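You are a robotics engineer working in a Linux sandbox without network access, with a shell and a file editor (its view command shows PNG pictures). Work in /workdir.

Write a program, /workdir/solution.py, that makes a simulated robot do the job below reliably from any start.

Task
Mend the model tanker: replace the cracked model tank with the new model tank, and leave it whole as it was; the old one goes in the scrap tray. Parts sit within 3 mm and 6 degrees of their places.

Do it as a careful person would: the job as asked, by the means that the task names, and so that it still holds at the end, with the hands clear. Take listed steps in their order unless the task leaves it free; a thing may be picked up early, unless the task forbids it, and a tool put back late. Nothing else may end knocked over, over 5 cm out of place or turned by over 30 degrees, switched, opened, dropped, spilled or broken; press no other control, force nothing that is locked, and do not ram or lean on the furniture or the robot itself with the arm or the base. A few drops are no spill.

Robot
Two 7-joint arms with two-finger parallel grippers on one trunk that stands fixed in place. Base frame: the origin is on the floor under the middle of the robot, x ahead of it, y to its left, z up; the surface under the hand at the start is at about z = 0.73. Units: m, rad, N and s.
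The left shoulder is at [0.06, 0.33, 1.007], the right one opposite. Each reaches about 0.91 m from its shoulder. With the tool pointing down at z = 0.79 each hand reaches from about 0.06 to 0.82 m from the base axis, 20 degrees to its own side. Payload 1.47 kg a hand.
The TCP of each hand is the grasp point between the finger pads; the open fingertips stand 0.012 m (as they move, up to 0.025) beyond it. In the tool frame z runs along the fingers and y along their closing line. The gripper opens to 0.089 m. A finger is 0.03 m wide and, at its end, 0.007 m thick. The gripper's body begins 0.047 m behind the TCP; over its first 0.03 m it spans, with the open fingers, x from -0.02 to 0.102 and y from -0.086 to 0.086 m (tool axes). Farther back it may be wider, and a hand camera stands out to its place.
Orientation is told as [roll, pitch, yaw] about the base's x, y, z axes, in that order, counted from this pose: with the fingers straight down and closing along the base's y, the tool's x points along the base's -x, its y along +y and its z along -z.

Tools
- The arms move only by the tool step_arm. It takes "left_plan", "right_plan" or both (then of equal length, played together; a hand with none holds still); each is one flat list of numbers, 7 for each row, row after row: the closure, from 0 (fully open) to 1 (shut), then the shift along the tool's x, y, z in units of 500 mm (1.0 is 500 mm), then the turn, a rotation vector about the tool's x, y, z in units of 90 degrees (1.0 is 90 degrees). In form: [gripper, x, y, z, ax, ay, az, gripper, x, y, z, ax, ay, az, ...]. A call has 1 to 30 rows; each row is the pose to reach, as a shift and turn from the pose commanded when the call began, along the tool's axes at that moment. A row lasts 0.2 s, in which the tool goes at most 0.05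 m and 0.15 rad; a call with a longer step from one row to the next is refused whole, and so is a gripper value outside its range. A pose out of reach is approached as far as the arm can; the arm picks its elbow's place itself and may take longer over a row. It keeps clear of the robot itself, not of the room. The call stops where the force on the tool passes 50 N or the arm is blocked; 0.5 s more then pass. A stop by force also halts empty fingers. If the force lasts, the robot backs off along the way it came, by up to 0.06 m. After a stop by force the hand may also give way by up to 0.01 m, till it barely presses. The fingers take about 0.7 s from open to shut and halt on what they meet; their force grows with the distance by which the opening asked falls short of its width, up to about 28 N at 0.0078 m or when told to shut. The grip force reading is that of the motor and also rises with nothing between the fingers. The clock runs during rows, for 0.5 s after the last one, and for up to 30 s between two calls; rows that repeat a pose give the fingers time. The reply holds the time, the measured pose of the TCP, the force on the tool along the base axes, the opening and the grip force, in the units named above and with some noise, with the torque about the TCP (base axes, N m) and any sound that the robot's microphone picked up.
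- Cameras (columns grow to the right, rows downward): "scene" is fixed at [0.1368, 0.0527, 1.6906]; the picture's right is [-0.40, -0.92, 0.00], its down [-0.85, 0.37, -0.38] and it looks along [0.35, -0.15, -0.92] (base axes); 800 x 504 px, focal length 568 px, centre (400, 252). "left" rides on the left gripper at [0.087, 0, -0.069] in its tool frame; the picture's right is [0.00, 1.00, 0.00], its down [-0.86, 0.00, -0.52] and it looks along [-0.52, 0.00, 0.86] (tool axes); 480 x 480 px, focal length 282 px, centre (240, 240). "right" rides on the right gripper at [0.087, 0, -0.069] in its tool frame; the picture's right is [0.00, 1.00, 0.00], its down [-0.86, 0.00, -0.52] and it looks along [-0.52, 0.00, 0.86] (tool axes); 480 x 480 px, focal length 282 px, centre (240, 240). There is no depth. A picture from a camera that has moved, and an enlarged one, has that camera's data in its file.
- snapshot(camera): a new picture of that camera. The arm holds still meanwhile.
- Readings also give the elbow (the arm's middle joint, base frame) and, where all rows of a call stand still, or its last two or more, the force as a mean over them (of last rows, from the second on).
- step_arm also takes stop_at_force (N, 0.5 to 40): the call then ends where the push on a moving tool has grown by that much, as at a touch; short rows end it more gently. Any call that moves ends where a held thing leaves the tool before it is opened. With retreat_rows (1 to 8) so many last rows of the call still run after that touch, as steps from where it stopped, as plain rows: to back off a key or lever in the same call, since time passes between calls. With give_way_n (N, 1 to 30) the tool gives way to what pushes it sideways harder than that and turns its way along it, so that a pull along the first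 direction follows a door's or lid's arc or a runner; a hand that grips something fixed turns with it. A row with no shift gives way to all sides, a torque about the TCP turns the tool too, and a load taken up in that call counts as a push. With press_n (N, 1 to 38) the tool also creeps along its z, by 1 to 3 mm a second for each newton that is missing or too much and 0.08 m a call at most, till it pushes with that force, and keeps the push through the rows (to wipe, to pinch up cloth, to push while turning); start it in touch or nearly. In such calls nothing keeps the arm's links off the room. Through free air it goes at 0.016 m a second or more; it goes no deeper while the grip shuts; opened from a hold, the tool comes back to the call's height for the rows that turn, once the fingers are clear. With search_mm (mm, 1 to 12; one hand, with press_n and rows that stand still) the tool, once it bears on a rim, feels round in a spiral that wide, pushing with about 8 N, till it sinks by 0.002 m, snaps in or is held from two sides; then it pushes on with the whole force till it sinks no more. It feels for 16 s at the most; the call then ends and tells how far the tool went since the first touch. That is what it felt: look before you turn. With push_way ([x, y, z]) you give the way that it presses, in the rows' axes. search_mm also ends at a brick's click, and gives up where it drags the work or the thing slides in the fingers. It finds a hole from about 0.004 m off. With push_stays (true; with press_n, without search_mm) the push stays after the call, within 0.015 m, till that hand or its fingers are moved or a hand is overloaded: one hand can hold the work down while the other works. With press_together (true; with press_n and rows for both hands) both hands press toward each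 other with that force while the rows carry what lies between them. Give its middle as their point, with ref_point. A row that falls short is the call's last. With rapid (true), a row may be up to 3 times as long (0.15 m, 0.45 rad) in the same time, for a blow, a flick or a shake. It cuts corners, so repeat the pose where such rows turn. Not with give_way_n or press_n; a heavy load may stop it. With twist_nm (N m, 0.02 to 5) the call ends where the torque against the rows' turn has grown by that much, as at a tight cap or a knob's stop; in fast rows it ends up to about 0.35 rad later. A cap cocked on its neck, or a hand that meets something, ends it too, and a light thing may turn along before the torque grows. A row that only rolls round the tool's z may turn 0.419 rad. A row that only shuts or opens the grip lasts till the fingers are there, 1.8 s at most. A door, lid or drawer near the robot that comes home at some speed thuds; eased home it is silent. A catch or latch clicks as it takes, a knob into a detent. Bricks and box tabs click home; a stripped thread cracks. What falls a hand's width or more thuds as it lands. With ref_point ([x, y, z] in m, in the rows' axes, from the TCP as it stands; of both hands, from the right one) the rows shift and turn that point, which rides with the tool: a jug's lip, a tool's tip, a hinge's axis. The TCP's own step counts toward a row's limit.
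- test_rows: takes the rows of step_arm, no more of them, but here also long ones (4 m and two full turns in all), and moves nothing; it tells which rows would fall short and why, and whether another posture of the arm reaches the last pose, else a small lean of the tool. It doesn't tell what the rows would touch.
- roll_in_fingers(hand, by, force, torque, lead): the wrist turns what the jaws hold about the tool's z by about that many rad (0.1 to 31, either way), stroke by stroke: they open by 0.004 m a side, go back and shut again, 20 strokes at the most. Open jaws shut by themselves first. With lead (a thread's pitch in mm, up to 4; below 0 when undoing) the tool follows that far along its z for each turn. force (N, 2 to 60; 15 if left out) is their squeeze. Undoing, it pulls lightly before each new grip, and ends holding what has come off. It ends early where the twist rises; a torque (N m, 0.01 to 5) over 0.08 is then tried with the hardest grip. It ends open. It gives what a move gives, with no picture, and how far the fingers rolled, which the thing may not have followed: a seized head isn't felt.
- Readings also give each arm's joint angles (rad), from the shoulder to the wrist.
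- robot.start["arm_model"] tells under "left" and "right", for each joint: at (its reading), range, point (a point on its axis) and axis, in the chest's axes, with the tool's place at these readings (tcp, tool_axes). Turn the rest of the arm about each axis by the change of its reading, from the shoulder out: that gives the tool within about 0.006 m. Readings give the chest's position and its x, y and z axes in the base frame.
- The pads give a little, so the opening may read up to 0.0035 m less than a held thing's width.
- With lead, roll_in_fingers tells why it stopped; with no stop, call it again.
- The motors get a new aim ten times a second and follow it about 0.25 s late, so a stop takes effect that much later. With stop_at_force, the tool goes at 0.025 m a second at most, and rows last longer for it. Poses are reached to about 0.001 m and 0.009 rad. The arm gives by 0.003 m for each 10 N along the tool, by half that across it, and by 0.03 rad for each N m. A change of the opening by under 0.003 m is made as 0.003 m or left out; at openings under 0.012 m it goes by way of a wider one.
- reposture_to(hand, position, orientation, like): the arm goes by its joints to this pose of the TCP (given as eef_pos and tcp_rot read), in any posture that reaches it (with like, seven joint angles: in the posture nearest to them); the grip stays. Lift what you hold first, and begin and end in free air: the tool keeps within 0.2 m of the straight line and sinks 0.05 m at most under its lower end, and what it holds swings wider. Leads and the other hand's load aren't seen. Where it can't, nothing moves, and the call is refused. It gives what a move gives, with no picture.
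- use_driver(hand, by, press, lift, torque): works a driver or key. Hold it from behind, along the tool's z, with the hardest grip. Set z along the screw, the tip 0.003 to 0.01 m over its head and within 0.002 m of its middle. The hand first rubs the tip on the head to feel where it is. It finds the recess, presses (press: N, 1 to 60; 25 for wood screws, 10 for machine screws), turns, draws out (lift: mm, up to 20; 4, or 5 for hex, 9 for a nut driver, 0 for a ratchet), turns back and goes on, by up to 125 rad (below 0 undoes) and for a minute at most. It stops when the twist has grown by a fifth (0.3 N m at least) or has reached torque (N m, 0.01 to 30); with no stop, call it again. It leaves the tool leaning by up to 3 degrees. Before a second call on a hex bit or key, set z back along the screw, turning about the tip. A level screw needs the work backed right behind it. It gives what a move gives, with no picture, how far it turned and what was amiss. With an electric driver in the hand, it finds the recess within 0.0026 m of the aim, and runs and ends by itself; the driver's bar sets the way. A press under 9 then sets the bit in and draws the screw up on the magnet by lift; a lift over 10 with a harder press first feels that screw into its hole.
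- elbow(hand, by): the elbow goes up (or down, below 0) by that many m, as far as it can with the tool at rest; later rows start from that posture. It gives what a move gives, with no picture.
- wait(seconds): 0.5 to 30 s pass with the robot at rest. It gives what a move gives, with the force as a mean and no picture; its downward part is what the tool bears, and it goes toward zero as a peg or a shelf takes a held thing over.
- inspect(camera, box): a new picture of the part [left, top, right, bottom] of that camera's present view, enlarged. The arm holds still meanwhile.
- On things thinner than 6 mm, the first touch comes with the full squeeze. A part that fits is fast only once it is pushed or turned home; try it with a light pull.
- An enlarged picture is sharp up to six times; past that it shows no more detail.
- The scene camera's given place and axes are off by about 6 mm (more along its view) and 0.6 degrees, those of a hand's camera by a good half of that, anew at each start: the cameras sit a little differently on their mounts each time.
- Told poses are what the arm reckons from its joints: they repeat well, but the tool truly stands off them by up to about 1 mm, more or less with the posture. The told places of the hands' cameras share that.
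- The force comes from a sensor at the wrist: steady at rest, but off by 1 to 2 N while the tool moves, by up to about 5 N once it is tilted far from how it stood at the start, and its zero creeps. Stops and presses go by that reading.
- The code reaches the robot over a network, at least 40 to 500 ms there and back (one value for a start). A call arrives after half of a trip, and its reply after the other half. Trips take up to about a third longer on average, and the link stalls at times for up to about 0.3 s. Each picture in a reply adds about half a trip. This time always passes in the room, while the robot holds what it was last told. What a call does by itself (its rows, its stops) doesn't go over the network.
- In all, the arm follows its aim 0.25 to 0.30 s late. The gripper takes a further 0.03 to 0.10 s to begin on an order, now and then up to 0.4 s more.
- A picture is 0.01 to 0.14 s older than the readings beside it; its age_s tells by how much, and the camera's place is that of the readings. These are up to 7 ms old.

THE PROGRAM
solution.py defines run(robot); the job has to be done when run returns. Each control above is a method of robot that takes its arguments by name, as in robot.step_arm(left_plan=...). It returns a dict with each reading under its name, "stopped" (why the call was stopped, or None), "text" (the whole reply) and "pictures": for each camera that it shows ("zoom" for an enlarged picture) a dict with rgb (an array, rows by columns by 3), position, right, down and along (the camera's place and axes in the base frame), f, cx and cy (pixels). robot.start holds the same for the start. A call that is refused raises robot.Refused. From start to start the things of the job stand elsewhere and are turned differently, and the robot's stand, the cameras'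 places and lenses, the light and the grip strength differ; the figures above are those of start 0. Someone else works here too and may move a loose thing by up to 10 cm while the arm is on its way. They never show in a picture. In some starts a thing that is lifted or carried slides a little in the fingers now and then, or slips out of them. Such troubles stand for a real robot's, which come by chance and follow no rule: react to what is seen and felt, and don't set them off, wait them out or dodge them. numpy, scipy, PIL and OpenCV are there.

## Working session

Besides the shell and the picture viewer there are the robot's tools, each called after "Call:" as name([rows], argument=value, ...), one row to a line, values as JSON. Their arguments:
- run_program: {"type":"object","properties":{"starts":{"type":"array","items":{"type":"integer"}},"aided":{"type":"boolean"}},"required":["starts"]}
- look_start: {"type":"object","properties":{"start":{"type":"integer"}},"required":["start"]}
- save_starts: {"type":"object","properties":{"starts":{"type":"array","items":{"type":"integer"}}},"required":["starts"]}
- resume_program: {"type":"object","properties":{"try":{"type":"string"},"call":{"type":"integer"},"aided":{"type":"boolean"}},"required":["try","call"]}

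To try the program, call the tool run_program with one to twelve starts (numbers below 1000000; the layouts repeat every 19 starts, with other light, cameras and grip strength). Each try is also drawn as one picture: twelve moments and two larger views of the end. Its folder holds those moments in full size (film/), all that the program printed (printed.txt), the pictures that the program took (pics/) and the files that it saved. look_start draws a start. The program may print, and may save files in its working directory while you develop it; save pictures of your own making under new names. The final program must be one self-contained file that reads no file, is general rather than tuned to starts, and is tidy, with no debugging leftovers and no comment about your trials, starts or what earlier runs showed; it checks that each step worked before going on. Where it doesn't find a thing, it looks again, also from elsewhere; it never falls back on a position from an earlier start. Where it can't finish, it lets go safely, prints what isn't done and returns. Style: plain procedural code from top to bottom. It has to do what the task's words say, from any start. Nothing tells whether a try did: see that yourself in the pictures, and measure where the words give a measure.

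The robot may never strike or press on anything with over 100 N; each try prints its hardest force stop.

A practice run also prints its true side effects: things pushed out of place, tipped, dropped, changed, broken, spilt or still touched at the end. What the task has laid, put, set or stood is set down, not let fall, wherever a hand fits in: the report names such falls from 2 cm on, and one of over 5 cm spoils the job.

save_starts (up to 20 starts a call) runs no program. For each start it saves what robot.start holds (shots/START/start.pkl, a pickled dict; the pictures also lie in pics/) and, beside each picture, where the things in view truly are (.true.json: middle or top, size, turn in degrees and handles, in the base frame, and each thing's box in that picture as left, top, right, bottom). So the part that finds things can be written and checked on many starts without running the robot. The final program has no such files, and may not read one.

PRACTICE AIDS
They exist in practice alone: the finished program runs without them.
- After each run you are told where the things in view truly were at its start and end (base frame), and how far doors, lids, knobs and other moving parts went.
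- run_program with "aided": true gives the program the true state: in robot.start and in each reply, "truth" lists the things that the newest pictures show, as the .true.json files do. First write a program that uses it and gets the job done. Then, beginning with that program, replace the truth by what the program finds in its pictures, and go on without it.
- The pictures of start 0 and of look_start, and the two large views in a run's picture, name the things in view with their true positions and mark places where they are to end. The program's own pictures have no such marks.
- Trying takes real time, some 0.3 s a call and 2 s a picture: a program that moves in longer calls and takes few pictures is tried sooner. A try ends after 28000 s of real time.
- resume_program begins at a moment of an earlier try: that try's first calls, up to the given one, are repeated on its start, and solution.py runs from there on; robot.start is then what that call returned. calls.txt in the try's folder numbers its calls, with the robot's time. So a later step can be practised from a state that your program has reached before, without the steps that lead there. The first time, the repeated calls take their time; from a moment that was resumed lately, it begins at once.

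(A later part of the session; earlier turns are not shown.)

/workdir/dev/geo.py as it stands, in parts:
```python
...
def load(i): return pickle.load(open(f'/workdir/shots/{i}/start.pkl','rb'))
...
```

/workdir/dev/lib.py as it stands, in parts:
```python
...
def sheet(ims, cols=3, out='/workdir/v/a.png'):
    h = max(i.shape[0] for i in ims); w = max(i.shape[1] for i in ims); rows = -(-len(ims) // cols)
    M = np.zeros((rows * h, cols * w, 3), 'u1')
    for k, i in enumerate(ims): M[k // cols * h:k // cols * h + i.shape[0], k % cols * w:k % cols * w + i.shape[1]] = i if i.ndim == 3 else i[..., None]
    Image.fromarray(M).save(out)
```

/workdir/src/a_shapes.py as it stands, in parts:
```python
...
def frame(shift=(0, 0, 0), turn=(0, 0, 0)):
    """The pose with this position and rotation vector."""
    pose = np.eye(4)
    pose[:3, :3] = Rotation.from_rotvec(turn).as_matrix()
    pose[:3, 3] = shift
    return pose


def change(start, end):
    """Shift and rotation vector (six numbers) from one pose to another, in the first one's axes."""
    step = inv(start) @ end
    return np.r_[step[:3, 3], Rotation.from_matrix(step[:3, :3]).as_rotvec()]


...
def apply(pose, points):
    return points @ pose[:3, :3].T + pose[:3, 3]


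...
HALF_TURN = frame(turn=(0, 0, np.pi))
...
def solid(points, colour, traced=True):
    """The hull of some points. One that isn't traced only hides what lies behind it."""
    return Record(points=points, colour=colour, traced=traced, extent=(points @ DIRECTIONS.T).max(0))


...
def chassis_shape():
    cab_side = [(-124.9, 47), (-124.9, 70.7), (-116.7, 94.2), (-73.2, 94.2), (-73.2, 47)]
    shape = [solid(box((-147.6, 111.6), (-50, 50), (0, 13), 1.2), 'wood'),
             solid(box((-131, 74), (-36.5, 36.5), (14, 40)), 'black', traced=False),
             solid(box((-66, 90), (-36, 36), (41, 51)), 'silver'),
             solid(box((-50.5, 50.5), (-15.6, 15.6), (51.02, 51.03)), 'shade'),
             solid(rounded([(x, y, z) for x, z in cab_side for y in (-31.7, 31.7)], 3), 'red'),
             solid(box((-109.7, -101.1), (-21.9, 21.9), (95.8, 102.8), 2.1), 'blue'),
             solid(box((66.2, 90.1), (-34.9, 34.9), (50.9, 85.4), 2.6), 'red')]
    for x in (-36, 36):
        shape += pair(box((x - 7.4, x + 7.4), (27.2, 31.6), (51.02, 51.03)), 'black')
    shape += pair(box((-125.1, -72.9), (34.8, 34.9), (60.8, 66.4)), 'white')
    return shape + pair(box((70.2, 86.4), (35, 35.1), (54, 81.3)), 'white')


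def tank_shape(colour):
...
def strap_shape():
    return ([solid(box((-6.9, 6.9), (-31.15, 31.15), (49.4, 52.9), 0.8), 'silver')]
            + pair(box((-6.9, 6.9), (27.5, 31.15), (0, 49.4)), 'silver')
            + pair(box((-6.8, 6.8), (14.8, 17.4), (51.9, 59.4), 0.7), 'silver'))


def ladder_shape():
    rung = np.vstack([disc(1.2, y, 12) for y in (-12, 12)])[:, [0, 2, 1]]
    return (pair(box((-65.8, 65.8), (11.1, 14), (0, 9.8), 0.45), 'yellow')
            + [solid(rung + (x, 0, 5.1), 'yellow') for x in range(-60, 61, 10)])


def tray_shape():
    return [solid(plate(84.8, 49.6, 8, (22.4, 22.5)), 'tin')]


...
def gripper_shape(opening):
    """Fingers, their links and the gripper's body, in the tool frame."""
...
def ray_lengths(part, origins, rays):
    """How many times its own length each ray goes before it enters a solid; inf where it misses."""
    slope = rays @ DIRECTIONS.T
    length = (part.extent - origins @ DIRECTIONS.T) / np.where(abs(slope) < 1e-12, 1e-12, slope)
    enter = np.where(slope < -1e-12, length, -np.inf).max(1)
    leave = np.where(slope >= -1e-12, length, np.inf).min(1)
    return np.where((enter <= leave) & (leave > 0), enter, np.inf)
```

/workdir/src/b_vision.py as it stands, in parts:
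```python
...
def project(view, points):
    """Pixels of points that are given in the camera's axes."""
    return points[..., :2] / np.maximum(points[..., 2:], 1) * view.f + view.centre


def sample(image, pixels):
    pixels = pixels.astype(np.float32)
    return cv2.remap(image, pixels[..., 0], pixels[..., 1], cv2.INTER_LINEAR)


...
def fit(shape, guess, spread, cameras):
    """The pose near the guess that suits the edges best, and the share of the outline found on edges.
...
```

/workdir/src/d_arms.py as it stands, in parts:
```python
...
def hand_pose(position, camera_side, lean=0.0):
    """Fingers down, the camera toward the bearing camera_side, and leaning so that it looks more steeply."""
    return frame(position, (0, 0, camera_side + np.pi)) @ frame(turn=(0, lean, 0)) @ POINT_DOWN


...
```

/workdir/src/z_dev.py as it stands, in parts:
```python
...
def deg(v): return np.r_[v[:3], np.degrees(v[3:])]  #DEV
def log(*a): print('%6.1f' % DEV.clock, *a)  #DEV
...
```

View /workdir/v/a.png

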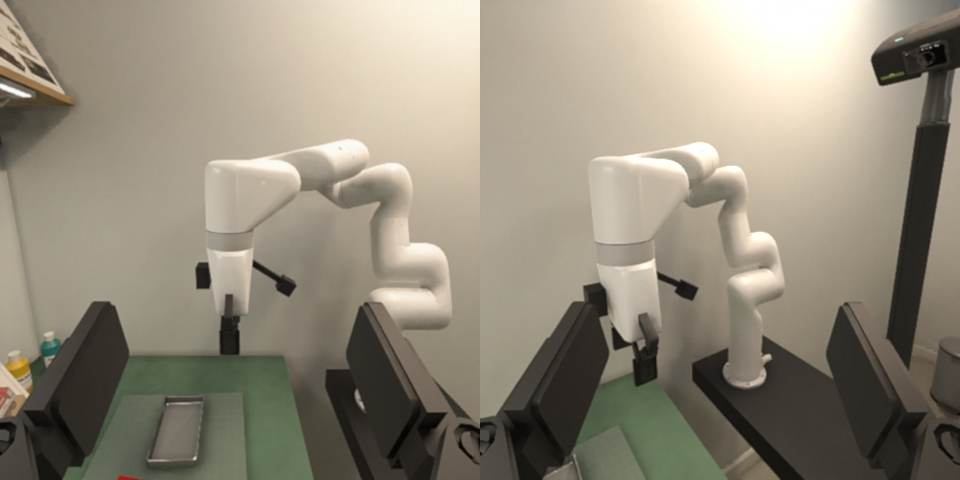

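```bash
cd /workdir; cat > dev/t2.py <<'E'
exec(open('/workdir/dev/lib.py').read())
sys.path.insert(0, 'dev'); from base import fk
def LV(run, n): return pickle.load(open(f'/workdir/runs/{run}/view{n:03d}.pkl', 'rb'))[0]
ims = []
for k in range(12):
    v = LV(f'009_start{k}', 3); m = pickle.load(open(f'runs/009_start{k}/mounts.pkl', 'rb'))[1]; eye = v.tool @ m
    ys = np.arange(-480, -700, -2.); out = []
    for x in (480, 640):
        px = project(v, apply(inv(eye), np.c_[np.full(len(ys), x), ys, np.full(len(ys), 730)]))
        c = np.log(sample(v.rgb.astype('f4'), px[None])[0] + 4); g = c[:, 1] - (c[:, 0] + c[:, 2]) / 2
        out.append(ys[np.argmax(g < 0.1)])
    print(k, out)
    ims.append(np.hstack([LV(f'009_start{k}', 0).rgb[::-1, ::-1], v.rgb]) if 0 else np.vstack([LV(f'009_start{k}', 0).rgb[::-1, ::-1], v.rgb]))
sheet([cv2.resize(i, None, fx=.68, fy=.68, interpolation=cv2.INTER_AREA) for i in ims], 6)
def house(model, q, L=0.15):
    p, R, pts, ax = fk(model, q); return (pts[3] - ax[3] * L)[1] * 1000
for k, qb in ((3, [0.499, -0.457, -0.059, 2.101, -0.026, 1.497, -2.215]), (11, [1.082, -0.431, -0.654, 2.098, -0.201, 1.388, -2.131])):
    s = pickle.load(open(f'shots/{k}/start.pkl', 'rb')); m = s['arm_model']['right']; q0 = np.array(m['at']); q1 = np.array([-0.093, -0.717, -0.01, 2.393, -0.007, 1.466, -0.897])
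    print(k, house(m, qb), [round(house(m, q0 + (q1 - q0) * t)) for t in np.linspace(0, 1, 11)])
for k in range(12):
    s = pickle.load(open(f'shots/{k}/start.pkl', 'rb')); m = s['arm_model']['right']; q0 = np.array(m['at'])
    print(k, [round(house(m, q0 + (q1 - q0) * t)) for t in np.linspace(0, 1, 11)])
E
python dev/t2.py
```

```text
0 [np.float64(-580.0), np.float64(-578.0)]
1 [np.float64(-576.0), np.float64(-576.0)]
2 [np.float64(-546.0), np.float64(-546.0)]
3 [np.float64(-494.0), np.float64(-494.0)]
4 [np.float64(-580.0), np.float64(-580.0)]
5 [np.float64(-522.0), np.float64(-522.0)]
6 [np.float64(-566.0), np.float64(-566.0)]
7 [np.float64(-586.0), np.float64(-584.0)]
8 [np.float64(-514.0), np.float64(-484.0)]
9 [np.float64(-562.0), np.float64(-560.0)]
10 [np.float64(-546.0), np.float64(-546.0)]
11 [np.float64(-544.0), np.float64(-544.0)]
3 -507.4075833532308 [-495, -501, -505, -508, -508, -506, -502, -496, -488, -478, -466]
11 -548.7734961348788 [-525, -540, -552, -559, -562, -559, -551, -538, -519, -495, -466]
0 [-521, -537, -548, -556, -559, -556, -549, -536, -517, -494, -466]
1 [-604, -612, -615, -612, -603, -590, -572, -550, -524, -496, -466]
2 [-531, -538, -542, -544, -542, -537, -529, -518, -503, -486, -466]
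3 [-495, -501, -505, -508, -508, -506, -502, -496, -488, -478, -466]
4 [-604, -605, -603, -597, -587, -574, -557, -537, -515, -491, -466]
5 [-433, -442, -449, -456, -461, -465, -467, -469, -469, -468, -466]
6 [-533, -551, -564, -573, -576, -574, -565, -549, -527, -499, -466]
7 [-597, -600, -599, -594, -585, -573, -557, -538, -516, -491, -466]
8 [-311, -317, -325, -336, -349, -364, -382, -401, -422, -443, -466]
9 [-577, -583, -586, -584, -579, -569, -555, -537, -516, -492, -465]
10 [-529, -536, -540, -541, -539, -534, -526, -515, -501, -485, -466]
11 [-525, -540, -552, -559, -562, -559, -551, -538, -519, -495, -466]
```

View /workdir/v/a.png

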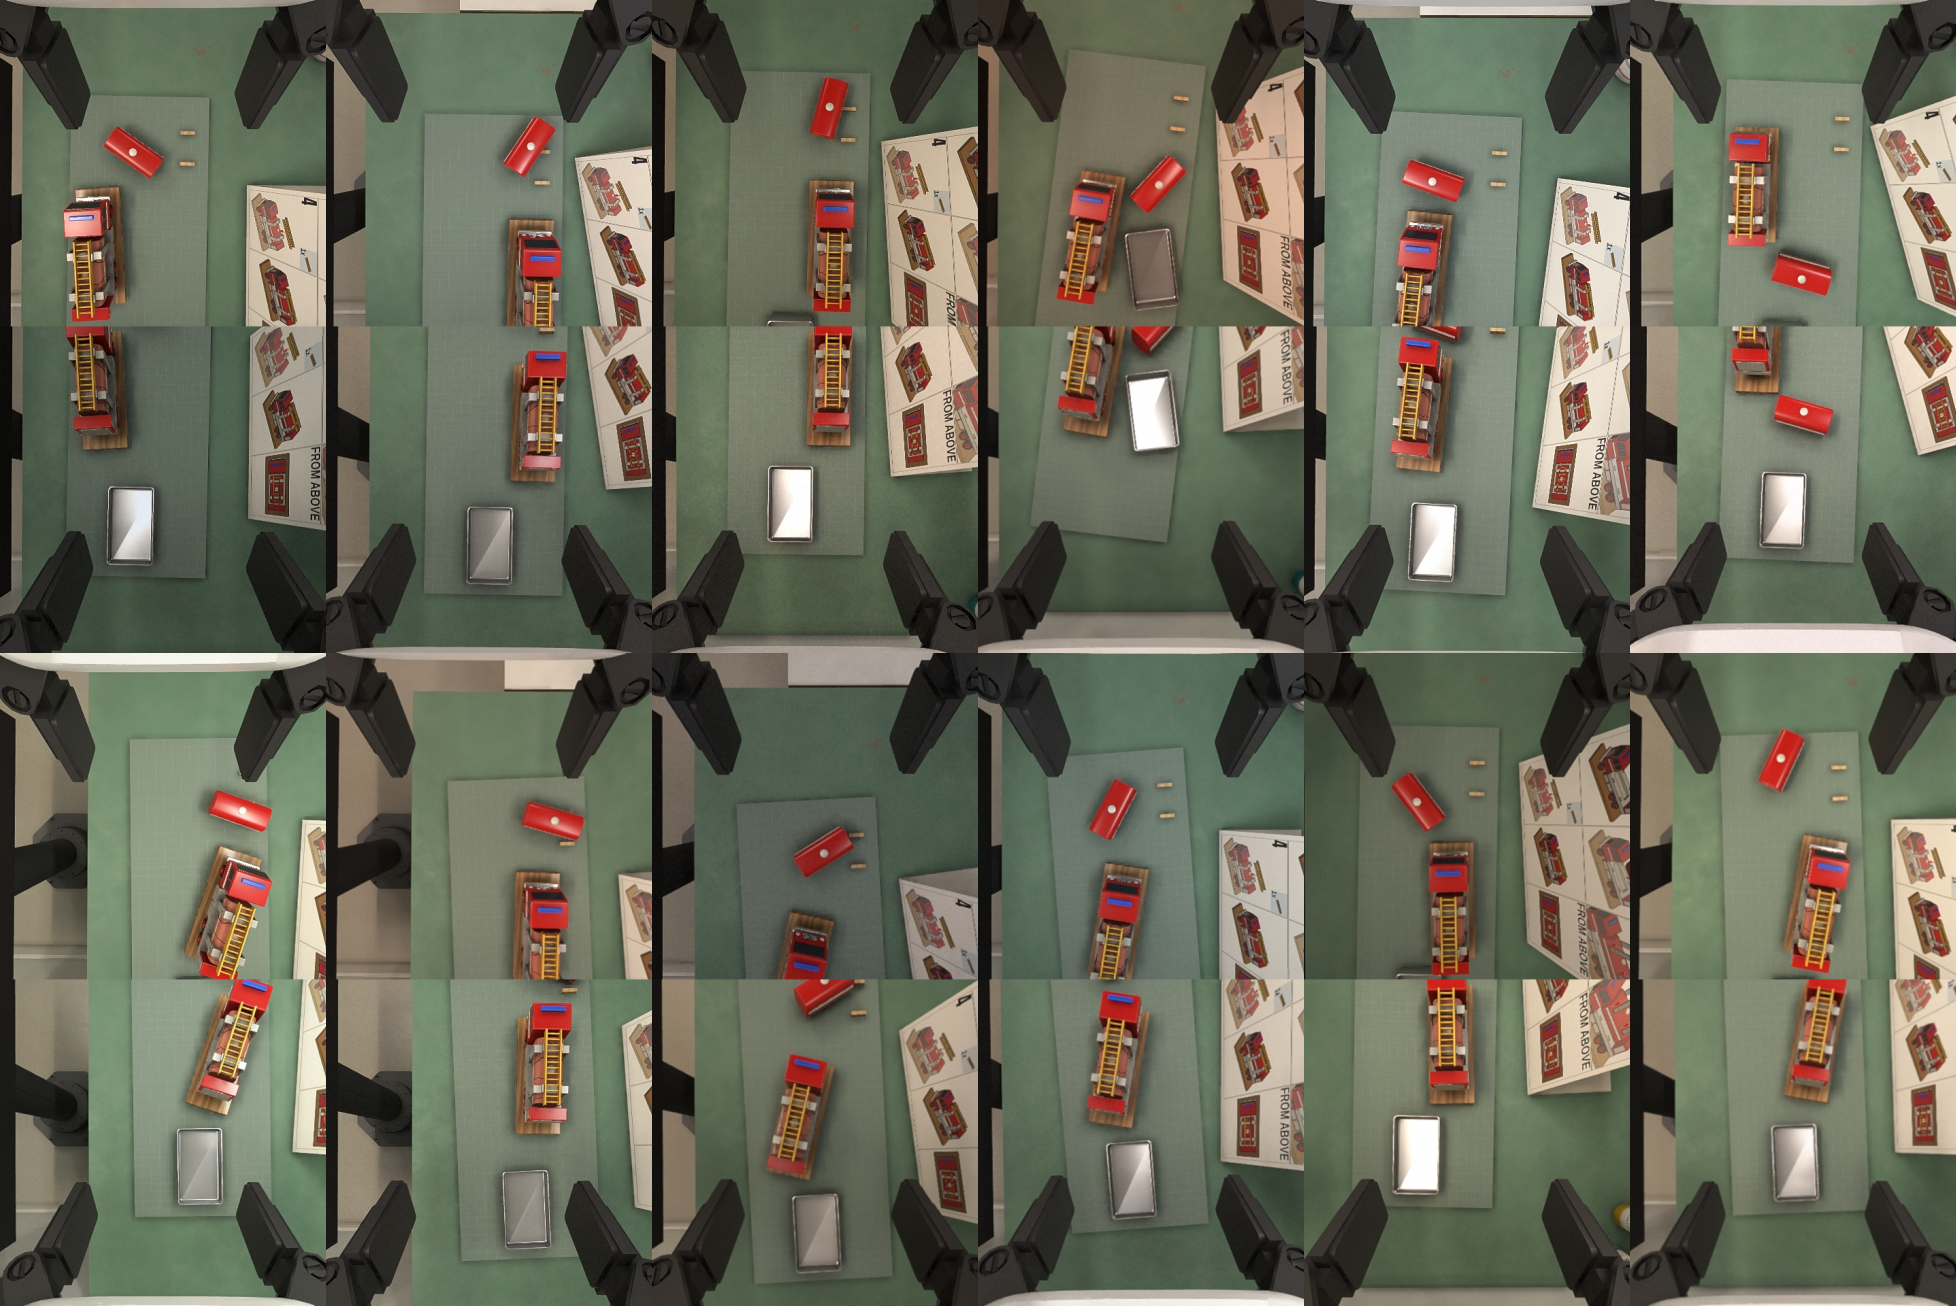

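```bash
cd /workdir; cat > dev/t2.py <<'E'
exec(open('/workdir/dev/lib.py').read())
sys.path.insert(0, 'dev'); from base import fk, ik
def house(model, q, L=0.15):
    p, R, pts, ax = fk(model, q); return (pts[3] - ax[3] * L)[1] * 1000
S = [pickle.load(open(f'shots/{k}/start.pkl', 'rb')) for k in range(38)]
m = S[0]['arm_model']['right']
for p, side in (((330, -360, 1057), .8), ((480, -300, 1080), .8), ((450, -330, 1057), .8), ((520, -220, 1080), 1.2), ((540, -250, 1080), 1.2)):
    T = hand_pose(p, side); q1, e = ik(m, 'right', T[:3, 3] / 1000, T[:3, :3])
    worst = []
    for s in S:
        mm = s['arm_model']['right']; q0 = np.array(mm['at']); h = [house(mm, q0 + (q1 - q0) * t) for t in np.linspace(0, 1, 11)]
        worst.append(min(h) - h[0] if min(h) < -480 else 0)
    print(p, q1, round(house(m, q1)), np.round(sorted(worst)[:8]))
for z in (790, 925):
  for x in (350, 420, 500, 600):
    out = []
    for y in (-400, -300, -200, -100, 0, 100, 200):
        T = hand_pose((x, y, z), 1.57); q, e = ik(m, 'right', T[:3, 3] / 1000, T[:3, :3]); out.append(round(house(m, q)))
    print(z, x, out)
print(np.array([s['right_eef_pos'] + s['left_eef_pos'] for s in S]).min(0), np.array([s['right_eef_pos'] + s['left_eef_pos'] for s in S]).max(0))
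E
python dev/t2.py
```

```text
(330, -360, 1057) [-0.11 -0.72  0.    2.39  0.    1.47 -0.91] -462 [-43. -42. -40. -37. -37. -32. -27. -24.]
(480, -300, 1080) [ 0.07 -0.2  -0.    1.93  0.    1.41 -0.73] -480 [-192.  -47.  -36.   -4.   -2.   -2.   -1.   -1.]
(450, -330, 1057) [ 0.   -0.3   0.    2.09  0.    1.35 -0.8 ] -480 [-192.  -47.  -36.  -11.   -8.   -7.   -6.   -5.]
(520, -220, 1080) [ 0.23 -0.02 -0.    1.74  0.    1.42 -0.97] -465 [0. 0. 0. 0. 0. 0. 0. 0.]
(540, -250, 1080) [ 0.17  0.03 -0.    1.68  0.    1.43 -1.03] -468 [0. 0. 0. 0. 0. 0. 0. 0.]
790 350 [-475, -480, -461, -410, -344, -276, -208]
790 420 [-488, -475, -447, -401, -342, -278, -213]
790 500 [-496, -472, -438, -393, -338, -278, -216]
790 600 [-502, -470, -431, -386, -334, -277, -229]
925 350 [-450, -491, -503, -467, -401, -323, -241]
925 420 [-471, -483, -477, -443, -385, -314, -236]
925 500 [-485, -477, -458, -421, -368, -302, -224]
925 600 [-496, -473, -443, -402, -349, -283, -234]
[ 0.34 -0.39  1.01  0.36  0.07  1.01] [ 0.53 -0.09  1.11  0.48  0.3   1.12]
```

```bash
cd /workdir; cat > dev/t3.py <<'E'
exec(open('/workdir/dev/lib.py').read())
def LV(run, n): return pickle.load(open(f'/workdir/runs/{run}/view{n:03d}.pkl', 'rb'))[0]
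def truth(k):
    t = {}
    for c in ('scene', 'left', 'right'):
        for x in json.load(open(f'/workdir/shots/{k}/pics/000_{c}.true.json'))['things']:
            if 'centre' in x: t[x['name']] = frame((x['centre'][0] * 1000, x['centre'][1] * 1000, 739), (0, 0, np.radians(x['yaw'])))
    t['model tanker chassis'] = t['model tanker chassis'] @ frame((18, 0, 0)); return t
if __name__ == '__main__':
  for k in range(12):
    t = truth(k)
    for j, n in enumerate((0, 3)):
        v = LV(f'009_start{k}', n); m = pickle.load(open(f'runs/009_start{k}/mounts.pkl', 'rb'))[j]; eye = v.tool @ m
        L = np.log(cv2.GaussianBlur(v.rgb.astype('f4'), (0, 0), .7) + 6); C = np.dstack([L[..., 0] - L[..., 1], L[..., 1] - L[..., 2], L.mean(2)])
        def at(T, P):
            px = project(v, apply(inv(eye) @ T, np.array(P, float))); px = px[((px > 2) & (px < [478, 330])).all(1)]
            return np.median(sample(C, px[None])[0], 0) if len(px) else np.full(3, np.nan)
        B = t.get('tanker project board', frame((640, -87, 739), (0, 0, -1.54)))
        b = at(B, [(x, y, 0) for x in range(-360, 361, 10) for y in range(-140, 141, 10)]); ch = t['model tanker chassis']
        o = [b, at(B, [(x, -185, -9) for x in range(-360, 361, 10)]) - b, at(ch, [(x, y, 97) for x in (-95, -85, -78) for y in (-20, 0, 20)]) - b, at(ch, [(-105, y, 102) for y in (-10, 0, 10)]) - b,
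             at(ch, [(x, y, 106) for x in range(-60, 60, 7) for y in (-12.5, 12.5)]) - b, at(ch, [(x, y, 92) for x in (-52, -15, 15, 52) for y in (-20, 20)]) - b, at(ch, [(x, y, 98) for x in (-36, 36) for y in (-24, 24)]) - b,
             at(t['scrap tray'], [(x, y, 4) for x in (-50, 0, 50) for y in (-20, 0, 20)]) - b, at(ch, [(x, y, 13) for x in (-143, 105) for y in (-30, 0, 30)]) - b]
        print(k, j, ' | '.join(' '.join('%5.2f' % q for q in x) for x in o))
print('board table cab blue yellow pink strap tray wood')
E
python dev/t3.py
```

```text
0 0 -0.06  0.15  4.79 | -0.08  0.08 -0.07 |  0.44 -0.07  0.48 |  0.08 -0.34  0.62 |  0.33  0.57  0.12 |  0.45  0.25 -0.05 |  0.13 -0.04  0.53 |   nan   nan   nan |  0.33  0.18 -0.06
0 1 -0.09  0.12  4.55 | -0.09  0.08 -0.07 |  1.14 -0.05 -0.22 |   nan   nan   nan |  0.41  0.85 -0.33 |  0.46  0.27 -0.13 |  0.13 -0.05  0.41 |  0.10 -0.11  0.85 |  0.36  0.19 -0.07
1 0 -0.07  0.11  4.85 | -0.09  0.08 -0.09 |  1.37 -0.04 -0.43 | -0.20 -0.77 -0.01 |  0.33  0.59  0.16 |  0.53  0.20 -0.12 |  0.12 -0.06  0.28 |   nan   nan   nan |  0.34  0.16 -0.02
1 1 -0.07  0.12  4.73 | -0.10  0.08 -0.11 |  1.42 -0.02 -0.42 | -0.25 -0.81 -0.05 |  0.38  0.70 -0.14 |  0.48  0.23  0.06 |  0.11 -0.09  0.58 |  0.11 -0.06  0.14 |  0.37  0.14 -0.30
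2 0 -0.04  0.19  4.68 | -0.08  0.08 -0.06 |  1.38 -0.08 -0.40 | -0.27 -0.82 -0.07 |  0.32  0.54  0.21 |  0.58  0.09 -0.19 |  0.12 -0.05  0.31 |   nan   nan   nan |  0.34  0.18 -0.08
2 1 -0.03  0.16  4.78 | -0.10  0.08 -0.06 |  1.65 -0.06 -0.61 |   nan   nan   nan |  0.29  0.51  0.24 |  0.57  0.07 -0.26 |  0.11 -0.06  0.36 |  0.03 -0.16  0.77 |  0.94  0.08 -0.40
3 0  0.06  0.20  4.65 | -0.10  0.08 -0.05 |  0.81 -0.10  0.08 | -0.11 -0.67  0.20 |  0.32  0.58  0.16 |  0.57  0.17 -0.16 |  0.12 -0.04  0.47 |  0.10 -0.06  0.00 |  0.35  0.22 -0.19
3 1 -0.04  0.14  4.71 | -0.09  0.08 -0.02 |   nan   nan   nan |   nan   nan   nan |  0.34  0.66  0.11 |  0.45  0.29  0.03 |  0.12 -0.04  0.41 |  0.04 -0.14  0.85 |  0.36  0.21 -0.13
4 0 -0.08  0.10  4.91 | -0.09  0.08 -0.06 |  1.00 -0.07 -0.16 | -0.15 -0.69  0.04 |  0.29  0.48  0.22 |  0.59  0.10 -0.34 |  0.12 -0.05  0.41 |   nan   nan   nan |  0.33  0.18 -0.23
4 1 -0.06  0.12  4.87 | -0.09  0.08 -0.04 |  1.55 -0.02 -0.54 | -0.23 -0.87 -0.12 |  0.28  0.53  0.18 |  0.46  0.22 -0.14 |  0.13 -0.04  0.39 |  0.08 -0.09  0.64 |  0.32  0.10 -0.11
5 0 -0.07  0.13  4.91 | -0.09  0.09 -0.08 |  1.22 -0.02 -0.39 | -0.18 -0.84 -0.18 |  0.29  0.44  0.21 |  0.57  0.15 -0.28 |  0.12 -0.04  0.49 |   nan   nan   nan |  0.33  0.11 -0.19
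5 1 -0.04  0.12  4.92 | -0.10  0.09 -0.05 |   nan   nan   nan |   nan   nan   nan |  0.29  0.57  0.15 |  0.55  0.22 -0.28 |  0.12 -0.04  0.23 |  0.10 -0.08  0.53 |  0.38  0.28 -0.13
6 0 -0.08  0.15  4.99 | -0.10  0.09 -0.10 |  1.03 -0.06 -0.19 | -0.09 -0.61  0.16 |  0.31  0.80 -0.18 |  0.49  0.61 -0.44 |  0.12 -0.04  0.28 |   nan   nan   nan |  0.35  0.21 -0.23
6 1 -0.09  0.14  4.98 | -0.10  0.09 -0.10 |  1.39 -0.02 -0.46 | -0.13 -0.73 -0.14 |  0.20  0.40  0.26 |  0.52  0.09 -0.08 |  0.09 -0.07  0.48 |  0.10 -0.08  0.12 |  0.38  0.23 -0.18
7 0 -0.02  0.16  4.81 | -0.10  0.08 -0.06 |  1.40 -0.04 -0.45 | -0.25 -0.81 -0.10 |  0.33  0.64  0.07 |  0.48  0.26 -0.08 |  0.12 -0.05  0.27 |   nan   nan   nan |  0.33  0.20 -0.13
7 1 -0.07  0.15  4.82 | -0.10  0.08 -0.01 |  1.63 -0.02 -0.57 | -0.44 -0.90 -0.16 |  0.31  0.47  0.18 |  0.55  0.15 -0.24 |  0.11 -0.06  0.44 |  0.10 -0.07  0.12 |  0.45  0.10 -0.24
8 0 -0.07  0.09  4.53 | -0.10  0.07 -0.04 |  1.58 -0.05 -0.59 | -0.38 -0.86 -0.19 |   nan   nan   nan |   nan   nan   nan |   nan   nan   nan |   nan   nan   nan |  0.37  0.27 -0.20
8 1 -0.04  0.16  4.61 | -0.09  0.08 -0.02 |  1.66  0.02 -0.59 | -0.38 -0.93 -0.17 |  0.35  0.58  0.05 |  0.58  0.12 -0.25 |  0.12 -0.05  0.43 |   nan   nan   nan |  0.46  0.05 -0.15
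9 0 -0.10  0.09  4.74 | -0.10  0.08 -0.11 |  1.51 -0.04 -0.52 | -0.27 -0.90 -0.15 |  0.34  0.57  0.14 |  0.59  0.08 -0.22 |  0.13 -0.04  0.29 |   nan   nan   nan |  0.35  0.20 -0.07
9 1 -0.07  0.13  4.73 | -0.09  0.08 -0.06 |  1.69 -0.00 -0.61 |  0.08 -0.84 -0.28 |  0.34  0.54  0.16 |  0.57  0.06 -0.13 |  0.13 -0.04  0.38 |  0.12 -0.09  0.35 |  0.40  0.10 -0.17
10 0 -0.04  0.17  4.57 | -0.10  0.07 -0.16 |  1.48 -0.03 -0.44 | -0.31 -0.90 -0.09 |  0.34  0.60  0.14 |  0.59  0.09 -0.13 |  0.13 -0.04  0.35 |   nan   nan   nan |  0.34  0.20 -0.09
10 1 -0.03  0.18  4.81 | -0.10  0.08 -0.16 |  1.71  0.05 -0.63 |   nan   nan   nan |  0.30  0.53  0.24 |  0.57  0.08 -0.15 |  0.11 -0.06  0.39 |  0.03 -0.18  0.75 |  1.02  0.16 -0.42
11 0 -0.05  0.18  4.89 | -0.09  0.08 -0.08 |  1.37 -0.05 -0.43 | -0.25 -0.81 -0.08 |  0.31  0.60  0.11 |  0.55  0.13 -0.21 |  0.12 -0.05  0.25 |   nan   nan   nan |  0.34  0.14 -0.19
11 1 -0.04  0.16  4.84 | -0.10  0.08 -0.05 |  1.63 -0.01 -0.62 |   nan   nan   nan |  0.30  0.53  0.14 |  0.57  0.07 -0.16 |  0.11 -0.06  0.35 |  0.10 -0.11  0.46 |  0.84  0.11 -0.31
board table cab blue yellow pink strap tray wood
```

```bash
cd /workdir; cat > src/c_find.py <<'E'


# ---------------------------------------------------------------------------
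# Finding things by their colours
# ---------------------------------------------------------------------------

# Ranges of hue (degrees), saturation and lightness, counted from the board's own colour.
COLOURS = {'red': ((-30, 7), (0.36, 9), (-9, 9)),
           'pink': ((4, 38), (0.4, 0.95), (-9, 9)),
           'wood': ((12, 48), (0.25, 0.7), (-1, 0.4)),
           'yellow': ((46, 88), (0.35, 9), (-9, 9)),
           'blue': ((-130, -65), (0.25, 9), (-9, 9)),
           'silver': ((-95, 5), (0.07, 0.27), (0.1, 9)),
           'tin': ((-100, 0), (0.07, 0.3), (-1, 9)),
           'board': ((-999, 999), (-1, 0.07), (-0.8, 0.4))}
CELL = 4.0
GROUND = np.stack(np.meshgrid(np.arange(200, 1000, CELL), np.arange(-650, 650, CELL), indexing='ij'), axis=-1)


def camera_of(view):
    return view.tool @ view.arm.mount


def pixels_of(view, points):
    return project(view, apply(inv(camera_of(view)), points))


def uncovered(view, bodies):
    """1 where the picture isn't covered by any of these shapes at their poses, else 0."""
    mask = np.ones(view.rgb.shape[:2], np.float32)
    for shape, pose in bodies:
        for part in shape:
            corners = apply(inv(camera_of(view)) @ pose, part.points)
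            if corners[:, 2].min() > 1:
                cv2.fillConvexPoly(mask, cv2.convexHull(np.rint(project(view, corners)).astype(np.int32)), 0)
    return cv2.erode(mask, np.ones((5, 5), np.uint8))


def sort_colours(view, level):
    """Gives the view a map for each colour. The board's tint is followed from picture to picture."""
    logs = np.log(cv2.GaussianBlur(view.rgb, (0, 0), 1.0) + 6)
    tints = np.dstack([logs[..., 0] - logs[..., 1], logs[..., 1] - logs[..., 2], logs.mean(2)])
    middle = GROUND[110 // 2:270 // 2, 90:-90]
    pixels = pixels_of(view, np.dstack([middle, np.full(middle.shape[:2], level)]))
    seen = sample(tints, pixels)[sample(uncovered(view, view.own), pixels) > 0.99]
    if view.arm.tint is None:
        view.arm.tint = np.median(seen, axis=0)
    for _ in range(4):
        alike = seen[norm(seen[:, :2] - view.arm.tint[:2], axis=1) < 0.045]
        if len(alike) > 300:
            view.arm.tint = np.median(alike, axis=0)
    red, yellow, light = np.moveaxis(tints - view.arm.tint, 2, 0)
    saturation = np.hypot(red, yellow)
    measures = np.degrees(np.arctan2(yellow, red)), saturation, light
    view.colours = {}
    for name, ranges in COLOURS.items():
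        shares = [np.clip(np.minimum(value - low, high - value) / blur + 0.5, 0, 1)
                  for value, (low, high), blur in zip(measures, ranges, (8, 0.25 * saturation + 0.01, 0.15))]
        view.colours[name] = np.prod(shares, axis=0).astype(np.float32)


def ground_map(views, masks, colour, ground, height):
    """How much of a colour the pictures show at these places, all taken to lie at one height."""
    total, count = 0, 1e-6
    for view, mask in zip(views, masks):
        pixels = pixels_of(view, np.dstack([ground, np.full(ground.shape[:2], height)]))
        blur = 1.5 * view.f / max(camera_of(view)[2, 3] - height, 100)
        total = total + sample(cv2.GaussianBlur(view.colours[colour] * mask, (0, 0), blur), pixels)
        count = count + sample(mask, pixels)
    return total / np.maximum(count, 1)


def top_view(shape, stance):
    """A grid of points over a shape in this stance, dropped onto it, and the colour met by each."""
    corners = apply(stance, np.vstack([part.points for part in shape]))
    axes = [np.arange(low - 10, high + 10, 2.3) for low, high in zip(corners.min(0)[:2], corners.max(0))]
    points = np.array(list(itertools.product(*axes, [200.0])))
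    back = inv(stance)
    drops = np.array([ray_lengths(part, apply(back, points), -back[None, :3, 2]) for part in shape])
    met = np.isfinite(drops.min(0))
    points[met, 2] -= drops.min(0)[met]
    return points, np.where(met, np.array([part.colour for part in shape])[drops.argmin(0)], '')


def colour_marks(shape, stance):
    """For each telling colour of a shape: points that show it from above, and points around them that don't."""
    points, colours = top_view(shape, stance)
    marks = {}
    for colour in sorted(set(colours) & set(COLOURS)):
        inside = points[colours == colour]
        gap, nearest = cKDTree(inside[:, :2]).query(points[:, :2])
        around = np.c_[points[:, :2], inside[nearest, 2]][(gap > 4) & (gap < 10)]
        marks[colour] = [np.random.default_rng(0).permutation(group)[:60] for group in (inside, around)]
    return marks


def scan(marks, views, masks, level, ground, count):
    """The likeliest upright poses, on this part of the ground, of the thing with these marks."""
    edge = 45
    rows, columns = ground.shape[:2]
    maps, best, best_yaw = {}, np.full((rows, columns), -1.0), np.zeros((rows, columns))
    for yaw in np.radians(np.arange(0, 360, 5)):
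        score = np.zeros((rows, columns), np.float32)
        for colour, groups in marks.items():
            for points, sign in zip(groups, (1, -1)):
                for x, y, z in np.rint(apply(frame(turn=(0, 0, yaw)), points) / (CELL, CELL, 8)).astype(int):
                    if (colour, z) not in maps:
                        maps[colour, z] = np.pad(ground_map(views, masks, colour, ground, level + 8 * z), edge)
                    score += maps[colour, z][edge + x:edge + x + rows, edge + y:edge + y + columns] * (sign / len(points))
        best_yaw[score > best] = yaw
        best = np.maximum(best, score)
    poses, top = [], best.max()
    while len(poses) < count and best.max() > max(0.6 * top, 0.05):
        cell = np.unravel_index(best.argmax(), best.shape)
        poses.append(frame((*ground[cell], level), (0, 0, best_yaw[cell])))
        best[norm(ground - ground[cell], axis=2) < 14] = -1
    return poses


def likeness(marks, pose, views, masks):
    """The share of a thing's marks that show their colour, less that of the points around which do."""
    totals, counts = np.zeros(2), np.zeros(2)
    for (colour, groups), (view, mask) in itertools.product(marks.items(), zip(views, masks)):
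        for index, points in enumerate(groups):
            pixels = pixels_of(view, apply(pose, points))[None]
            totals[index] += sample(view.colours[colour] * mask, pixels).sum()
            counts[index] += sample(mask, pixels).sum()
    inside, around = totals / np.maximum(counts, 15)
    return inside - around / 2
E
sed -i "s/(41, 51)), 'silver')/(41, 51)), 'deck')/" src/a_shapes.py
cat > dev/t4.py <<'E'
exec(open('/workdir/dev/t3.py').read().split("if __name__")[0])
def survey_views(k):
    vs = []
    for j, n in enumerate((0, 3)):
        v = LV(f'009_start{k}', n); v.arm.mount = pickle.load(open(f'runs/009_start{k}/mounts.pkl', 'rb'))[j]; v.rgb = v.rgb.astype('f4')
        v.own = [(gripper_shape(v.opening), v.tool)]; sort_colours(v, 739); vs.append(v)
    return vs
def paint(v):
    col = dict(red=(255, 0, 0), pink=(255, 150, 150), wood=(150, 90, 30), yellow=(255, 255, 0), blue=(0, 0, 255), silver=(130, 130, 130), tin=(110, 110, 160), board=(0, 110, 0))
    return np.clip(sum(v.colours[c][..., None] * np.array(x) for c, x in col.items()), 0, 255).astype('u1')
if __name__ == '__main__':
  ims = []
  shapes = {'model tanker chassis': chassis_shape(), 'new model tank': tank_shape('red'), 'scrap tray': tray_shape()}
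  load = [solid(apply(frame(p), s.points), s.colour, False) for sh, p in ((tank_shape('pink'), (0, 0, 45)), (strap_shape(), (36, 0, 45)), (strap_shape(), (-36, 0, 45)), (ladder_shape(), (0, 0, 98))) for s in sh]
  marks = {n: colour_marks(s, np.eye(4)) for n, s in shapes.items()}
  shapes['model tanker chassis'] += load
  for k in range(12):
    vs = survey_views(k); t = truth(k); ims.append(np.vstack([paint(vs[0])[::-1, ::-1], paint(vs[1])])); known = []
    for n, s in shapes.items():
        t0 = time.time(); masks = [uncovered(v, v.own + known) for v in vs]; res = []
        cands = scan(marks[n], vs, masks, 739, GROUND, 3); t1 = time.time()
        for g in cands:
            p, sup = fit(s, g, (4, 4, 2, .004, .004, .04), [(v, camera_of(v), v.own + known) for v in vs]); res.append((sup * likeness(marks[n], p, vs, masks), sup, p, g))
        res.sort(key=lambda r: -r[0]); q, sup, p, g = res[0]; known.append((s, p))
        e = lambda p: deg(min((change(t[n], p @ h) for h in (np.eye(4), HALF_TURN)), key=lambda c: abs(c[5])))
        print(k, n[:10], 'scan', e(g)[[0, 1, 5]], 'fit', e(p), 'sup %.2f like %.2f' % (sup, q / sup), [(round(r[0], 2), round(norm(r[2][:3, 3] - p[:3, 3]))) for r in res[1:]].__repr__().replace('np.float64', ''), '%.1f %.1f' % (t1 - t0, time.time() - t1))
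  sheet([cv2.resize(i, None, fx=.68, fy=.68, interpolation=cv2.INTER_AREA) for i in ims], 6)
E
python dev/t4.py
```

```text
0 model tank scan [0.18 3.05 2.  ] fit [ 1.66 -0.9  -1.31 -0.02 -0.12 -0.05] sup 0.54 like 0.66 [((0.15), 13), ((0.1), 17)] 0.5 0.3
0 new model  scan [ 1.39 -0.25 -0.  ] fit [-0.23 -0.19 -0.63  0.   -0.   -0.06] sup 0.87 like 1.00 [((0.51), 15), ((0.48), 16)] 0.2 0.1
0 scrap tray scan [ 0.03 -2.    1.  ] fit [-0.48 -1.47  2.04 -0.02 -0.02  0.11] sup 0.93 like 1.00 [((0.68), 8), ((0.59), 13)] 0.1 0.1
1 model tank scan [-0.    0.31  1.  ] fit [ 0.63  0.31  2.53  0.02  0.11 -0.41] sup 0.62 like 0.68 [((0.2), 11), ((0.19), 15)] 0.4 0.3
1 new model  scan [-8.04 -0.6   4.  ] fit [ 1.25  0.85 -0.88 -0.01  0.03  0.45] sup 0.96 like 1.00 [((0.93), 1), ((0.5), 17)] 0.2 0.1
1 scrap tray scan [-1.96 -2.03  1.  ] fit [-1.56 -0.26  2.25  0.   -0.02  0.4 ] sup 1.00 like 0.99 [((0.71), 8), ((0.56), 12)] 0.2 0.1
2 model tank scan [ 0.01 -0.69  1.  ] fit [ 2.52 -0.3  -0.14 -0.06 -0.09  0.06] sup 0.77 like 0.69 [((0.18), 9), ((0.13), 20)] 0.5 0.3
2 new model  scan [-5.35  0.64  0.  ] fit [-0.55 -0.07 -0.33  0.    0.01 -0.04] sup 0.93 like 0.96 [((0.46), 13), ((0.43), 21)] 0.2 0.1
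2 scrap tray scan [ 0.02 -1.    1.  ] fit [ 1.57 -0.5   0.39 -0.02  0.03  0.3 ] sup 0.71 like 0.96 [((0.52), 13), ((0.31), 6)] 0.2 0.1
3 model tank scan [ 0.07  1.16 -0.  ] fit [ 0.02 -0.78  0.34 -0.08 -0.01  0.14] sup 0.57 like 0.72 [((0.11), 23)] 0.4 0.2
3 new model  scan [-1.46 -1.36  3.  ] fit [-1.02  0.88  1.16  0.    0.    0.32] sup 0.85 like 0.92 [((0.46), 15), ((0.45), 16)] 0.2 0.1
3 scrap tray scan [-1.99  0.24 -2.  ] fit [ 0.41  1.25  1.98 -0.01  0.05  0.02] sup 0.94 like 0.98 [((0.57), 16), ((0.57), 18)] 0.2 0.2
4 model tank scan [ 4.19 -0.68  1.  ] fit [ 1.59  0.12  0.07 -0.01  0.02 -0.15] sup 0.67 like 0.74 [((0.24), 7), ((0.15), 16)] 0.4 0.3
4 new model  scan [-1.62  1.54  0.  ] fit [-0.19 -0.32 -1.03  0.02  0.01  0.21] sup 0.95 like 0.92 [((0.53), 15), ((0.45), 17)] 0.2 0.1
4 scrap tray scan [-1.94 -1.1  -2.  ] fit [ 0.41 -0.08  2.33 -0.03 -0.02  0.11] sup 1.00 like 0.99 [((0.51), 7), ((0.3), 8)] 0.2 0.1
5 model tank scan [3.88 3.77 2.  ] fit [ 2.06  0.06  0.47 -0.06 -0.05  0.02] sup 0.71 like 0.72 [((0.13), 16), ((0.12), 16)] 0.4 0.3
5 new model  scan [ 0.28 -0.96  1.  ] fit [ 0.02 -0.38  2.47 -0.01  0.01  0.37] sup 0.70 like 0.95 [((0.38), 16), ((0.34), 10)] 0.2 0.1
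5 scrap tray scan [ 0.96  1.03 -3.  ] fit [-1.59  0.81  1.91 -0.01 -0.    0.  ] sup 0.90 like 1.00 [((0.56), 11), ((0.52), 25)] 0.2 0.1
6 model tank scan [ 0.97 -0.14 -2.  ] fit [ 2.23 -0.23  1.23 -0.01 -0.08 -0.17] sup 0.60 like 0.64 [((0.16), 13), ((0.13), 17)] 0.4 0.3
6 new model  scan [-6.32 -0.06 -1.  ] fit [ 0.5  -1.77  0.3   0.01  0.01 -0.46] sup 0.66 like 0.90 [((0.58), 1), ((0.32), 24)] 0.2 0.1
6 scrap tray scan [ 1.03  1.98 -1.  ] fit [-0.36 -0.55 -2.96 -0.02  0.01 -0.03] sup 0.95 like 0.97 [((0.69), 13), ((0.43), 24)] 0.1 0.1
7 model tank scan [2.98 1.37 1.  ] fit [ 1.49 -0.56  2.06  0.04  0.04  0.13] sup 0.55 like 0.64 [((0.22), 9), ((0.16), 14)] 0.4 0.3
7 new model  scan [-0.82 -4.4   1.  ] fit [ 0.8  -1.73 -0.67  0.    0.    0.91] sup 0.78 like 0.98 [((0.35), 15), ((0.32), 16)] 0.2 0.1
7 scrap tray scan [-2.03 -0.93 -2.  ] fit [-1.24 -0.45  1.62  0.02 -0.02  0.51] sup 0.98 like 0.99 [((0.74), 874), ((0.59), 20)] 0.1 0.1
8 model tank scan [1.98 2.2  2.  ] fit [ 0.64 -1.3   1.37 -0.05  0.07 -0.35] sup 0.80 like 0.68 [((0.2), 10), ((0.14), 21)] 0.4 0.3
8 new model  scan [ 6.68 -0.64 -2.  ] fit [ 1.4  -0.18  0.89 -0.01 -0.   -0.28] sup 0.74 like 0.91 [((0.34), 16), ((0.33), 12)] 0.2 0.1
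8 scrap tray scan [-0.95  1.05 -3.  ] fit [-1.19 -0.72  2.23 -0.01 -0.04 -0.11] sup 0.93 like 1.00 [((0.51), 15), ((0.42), 19)] 0.2 0.1
9 model tank scan [-1.88  0.53 -1.  ] fit [-4.05  0.65 -0.62 -0.01 -0.    0.  ] sup 0.64 like 0.66 [((0.19), 13)] 0.4 0.2
9 new model  scan [-1.82  1.3   3.  ] fit [-0.19  0.34 -0.36  0.01  0.    0.59] sup 0.83 like 1.00 [((0.44), 16), ((0.41), 15)] 0.2 0.1
9 scrap tray scan [-1.86  2.13  1.  ] fit [-1.66  2.52  2.38 -0.01 -0.01  0.48] sup 0.97 like 1.00 [((0.65), 11), ((0.57), 10)] 0.2 0.1
10 model tank scan [ 1.01  0.67 -1.  ] fit [ 0.05 -0.68  0.98 -0.02 -0.03 -0.11] sup 0.74 like 0.70 [((0.14), 211), ((0.13), 17)] 0.4 0.3
10 new model  scan [-2.8  -0.39  3.  ] fit [-1.12 -0.54 -0.34  0.01  0.01  0.76] sup 0.89 like 1.00 [((0.48), 16), ((0.47), 15)] 0.2 0.1
10 scrap tray scan [ 1.    0.02 -4.  ] fit [-0.6  -0.66  1.01 -0.01 -0.02 -0.63] sup 0.97 like 0.95 [((0.73), 9), ((0.57), 10)] 0.1 0.1
11 model tank scan [ 2.04  1.5  -0.  ] fit [ 1.77 -0.34 -1.03 -0.08 -0.07 -0.14] sup 0.75 like 0.68 [((0.22), 7), ((0.13), 16)] 0.5 0.3
11 new model  scan [ 2.66 -0.97 -0.  ] fit [ 0.04  0.25  0.01  0.01 -0.    0.16] sup 0.87 like 0.97 [((0.49), 12), ((0.41), 21)] 0.2 0.1
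11 scrap tray scan [-3.96  1.14 -2.  ] fit [ 0.43  1.92 -2.29 -0.    0.01 -0.07] sup 0.83 like 0.93 [((0.54), 7), ((0.45), 13)] 0.2 0.1
```

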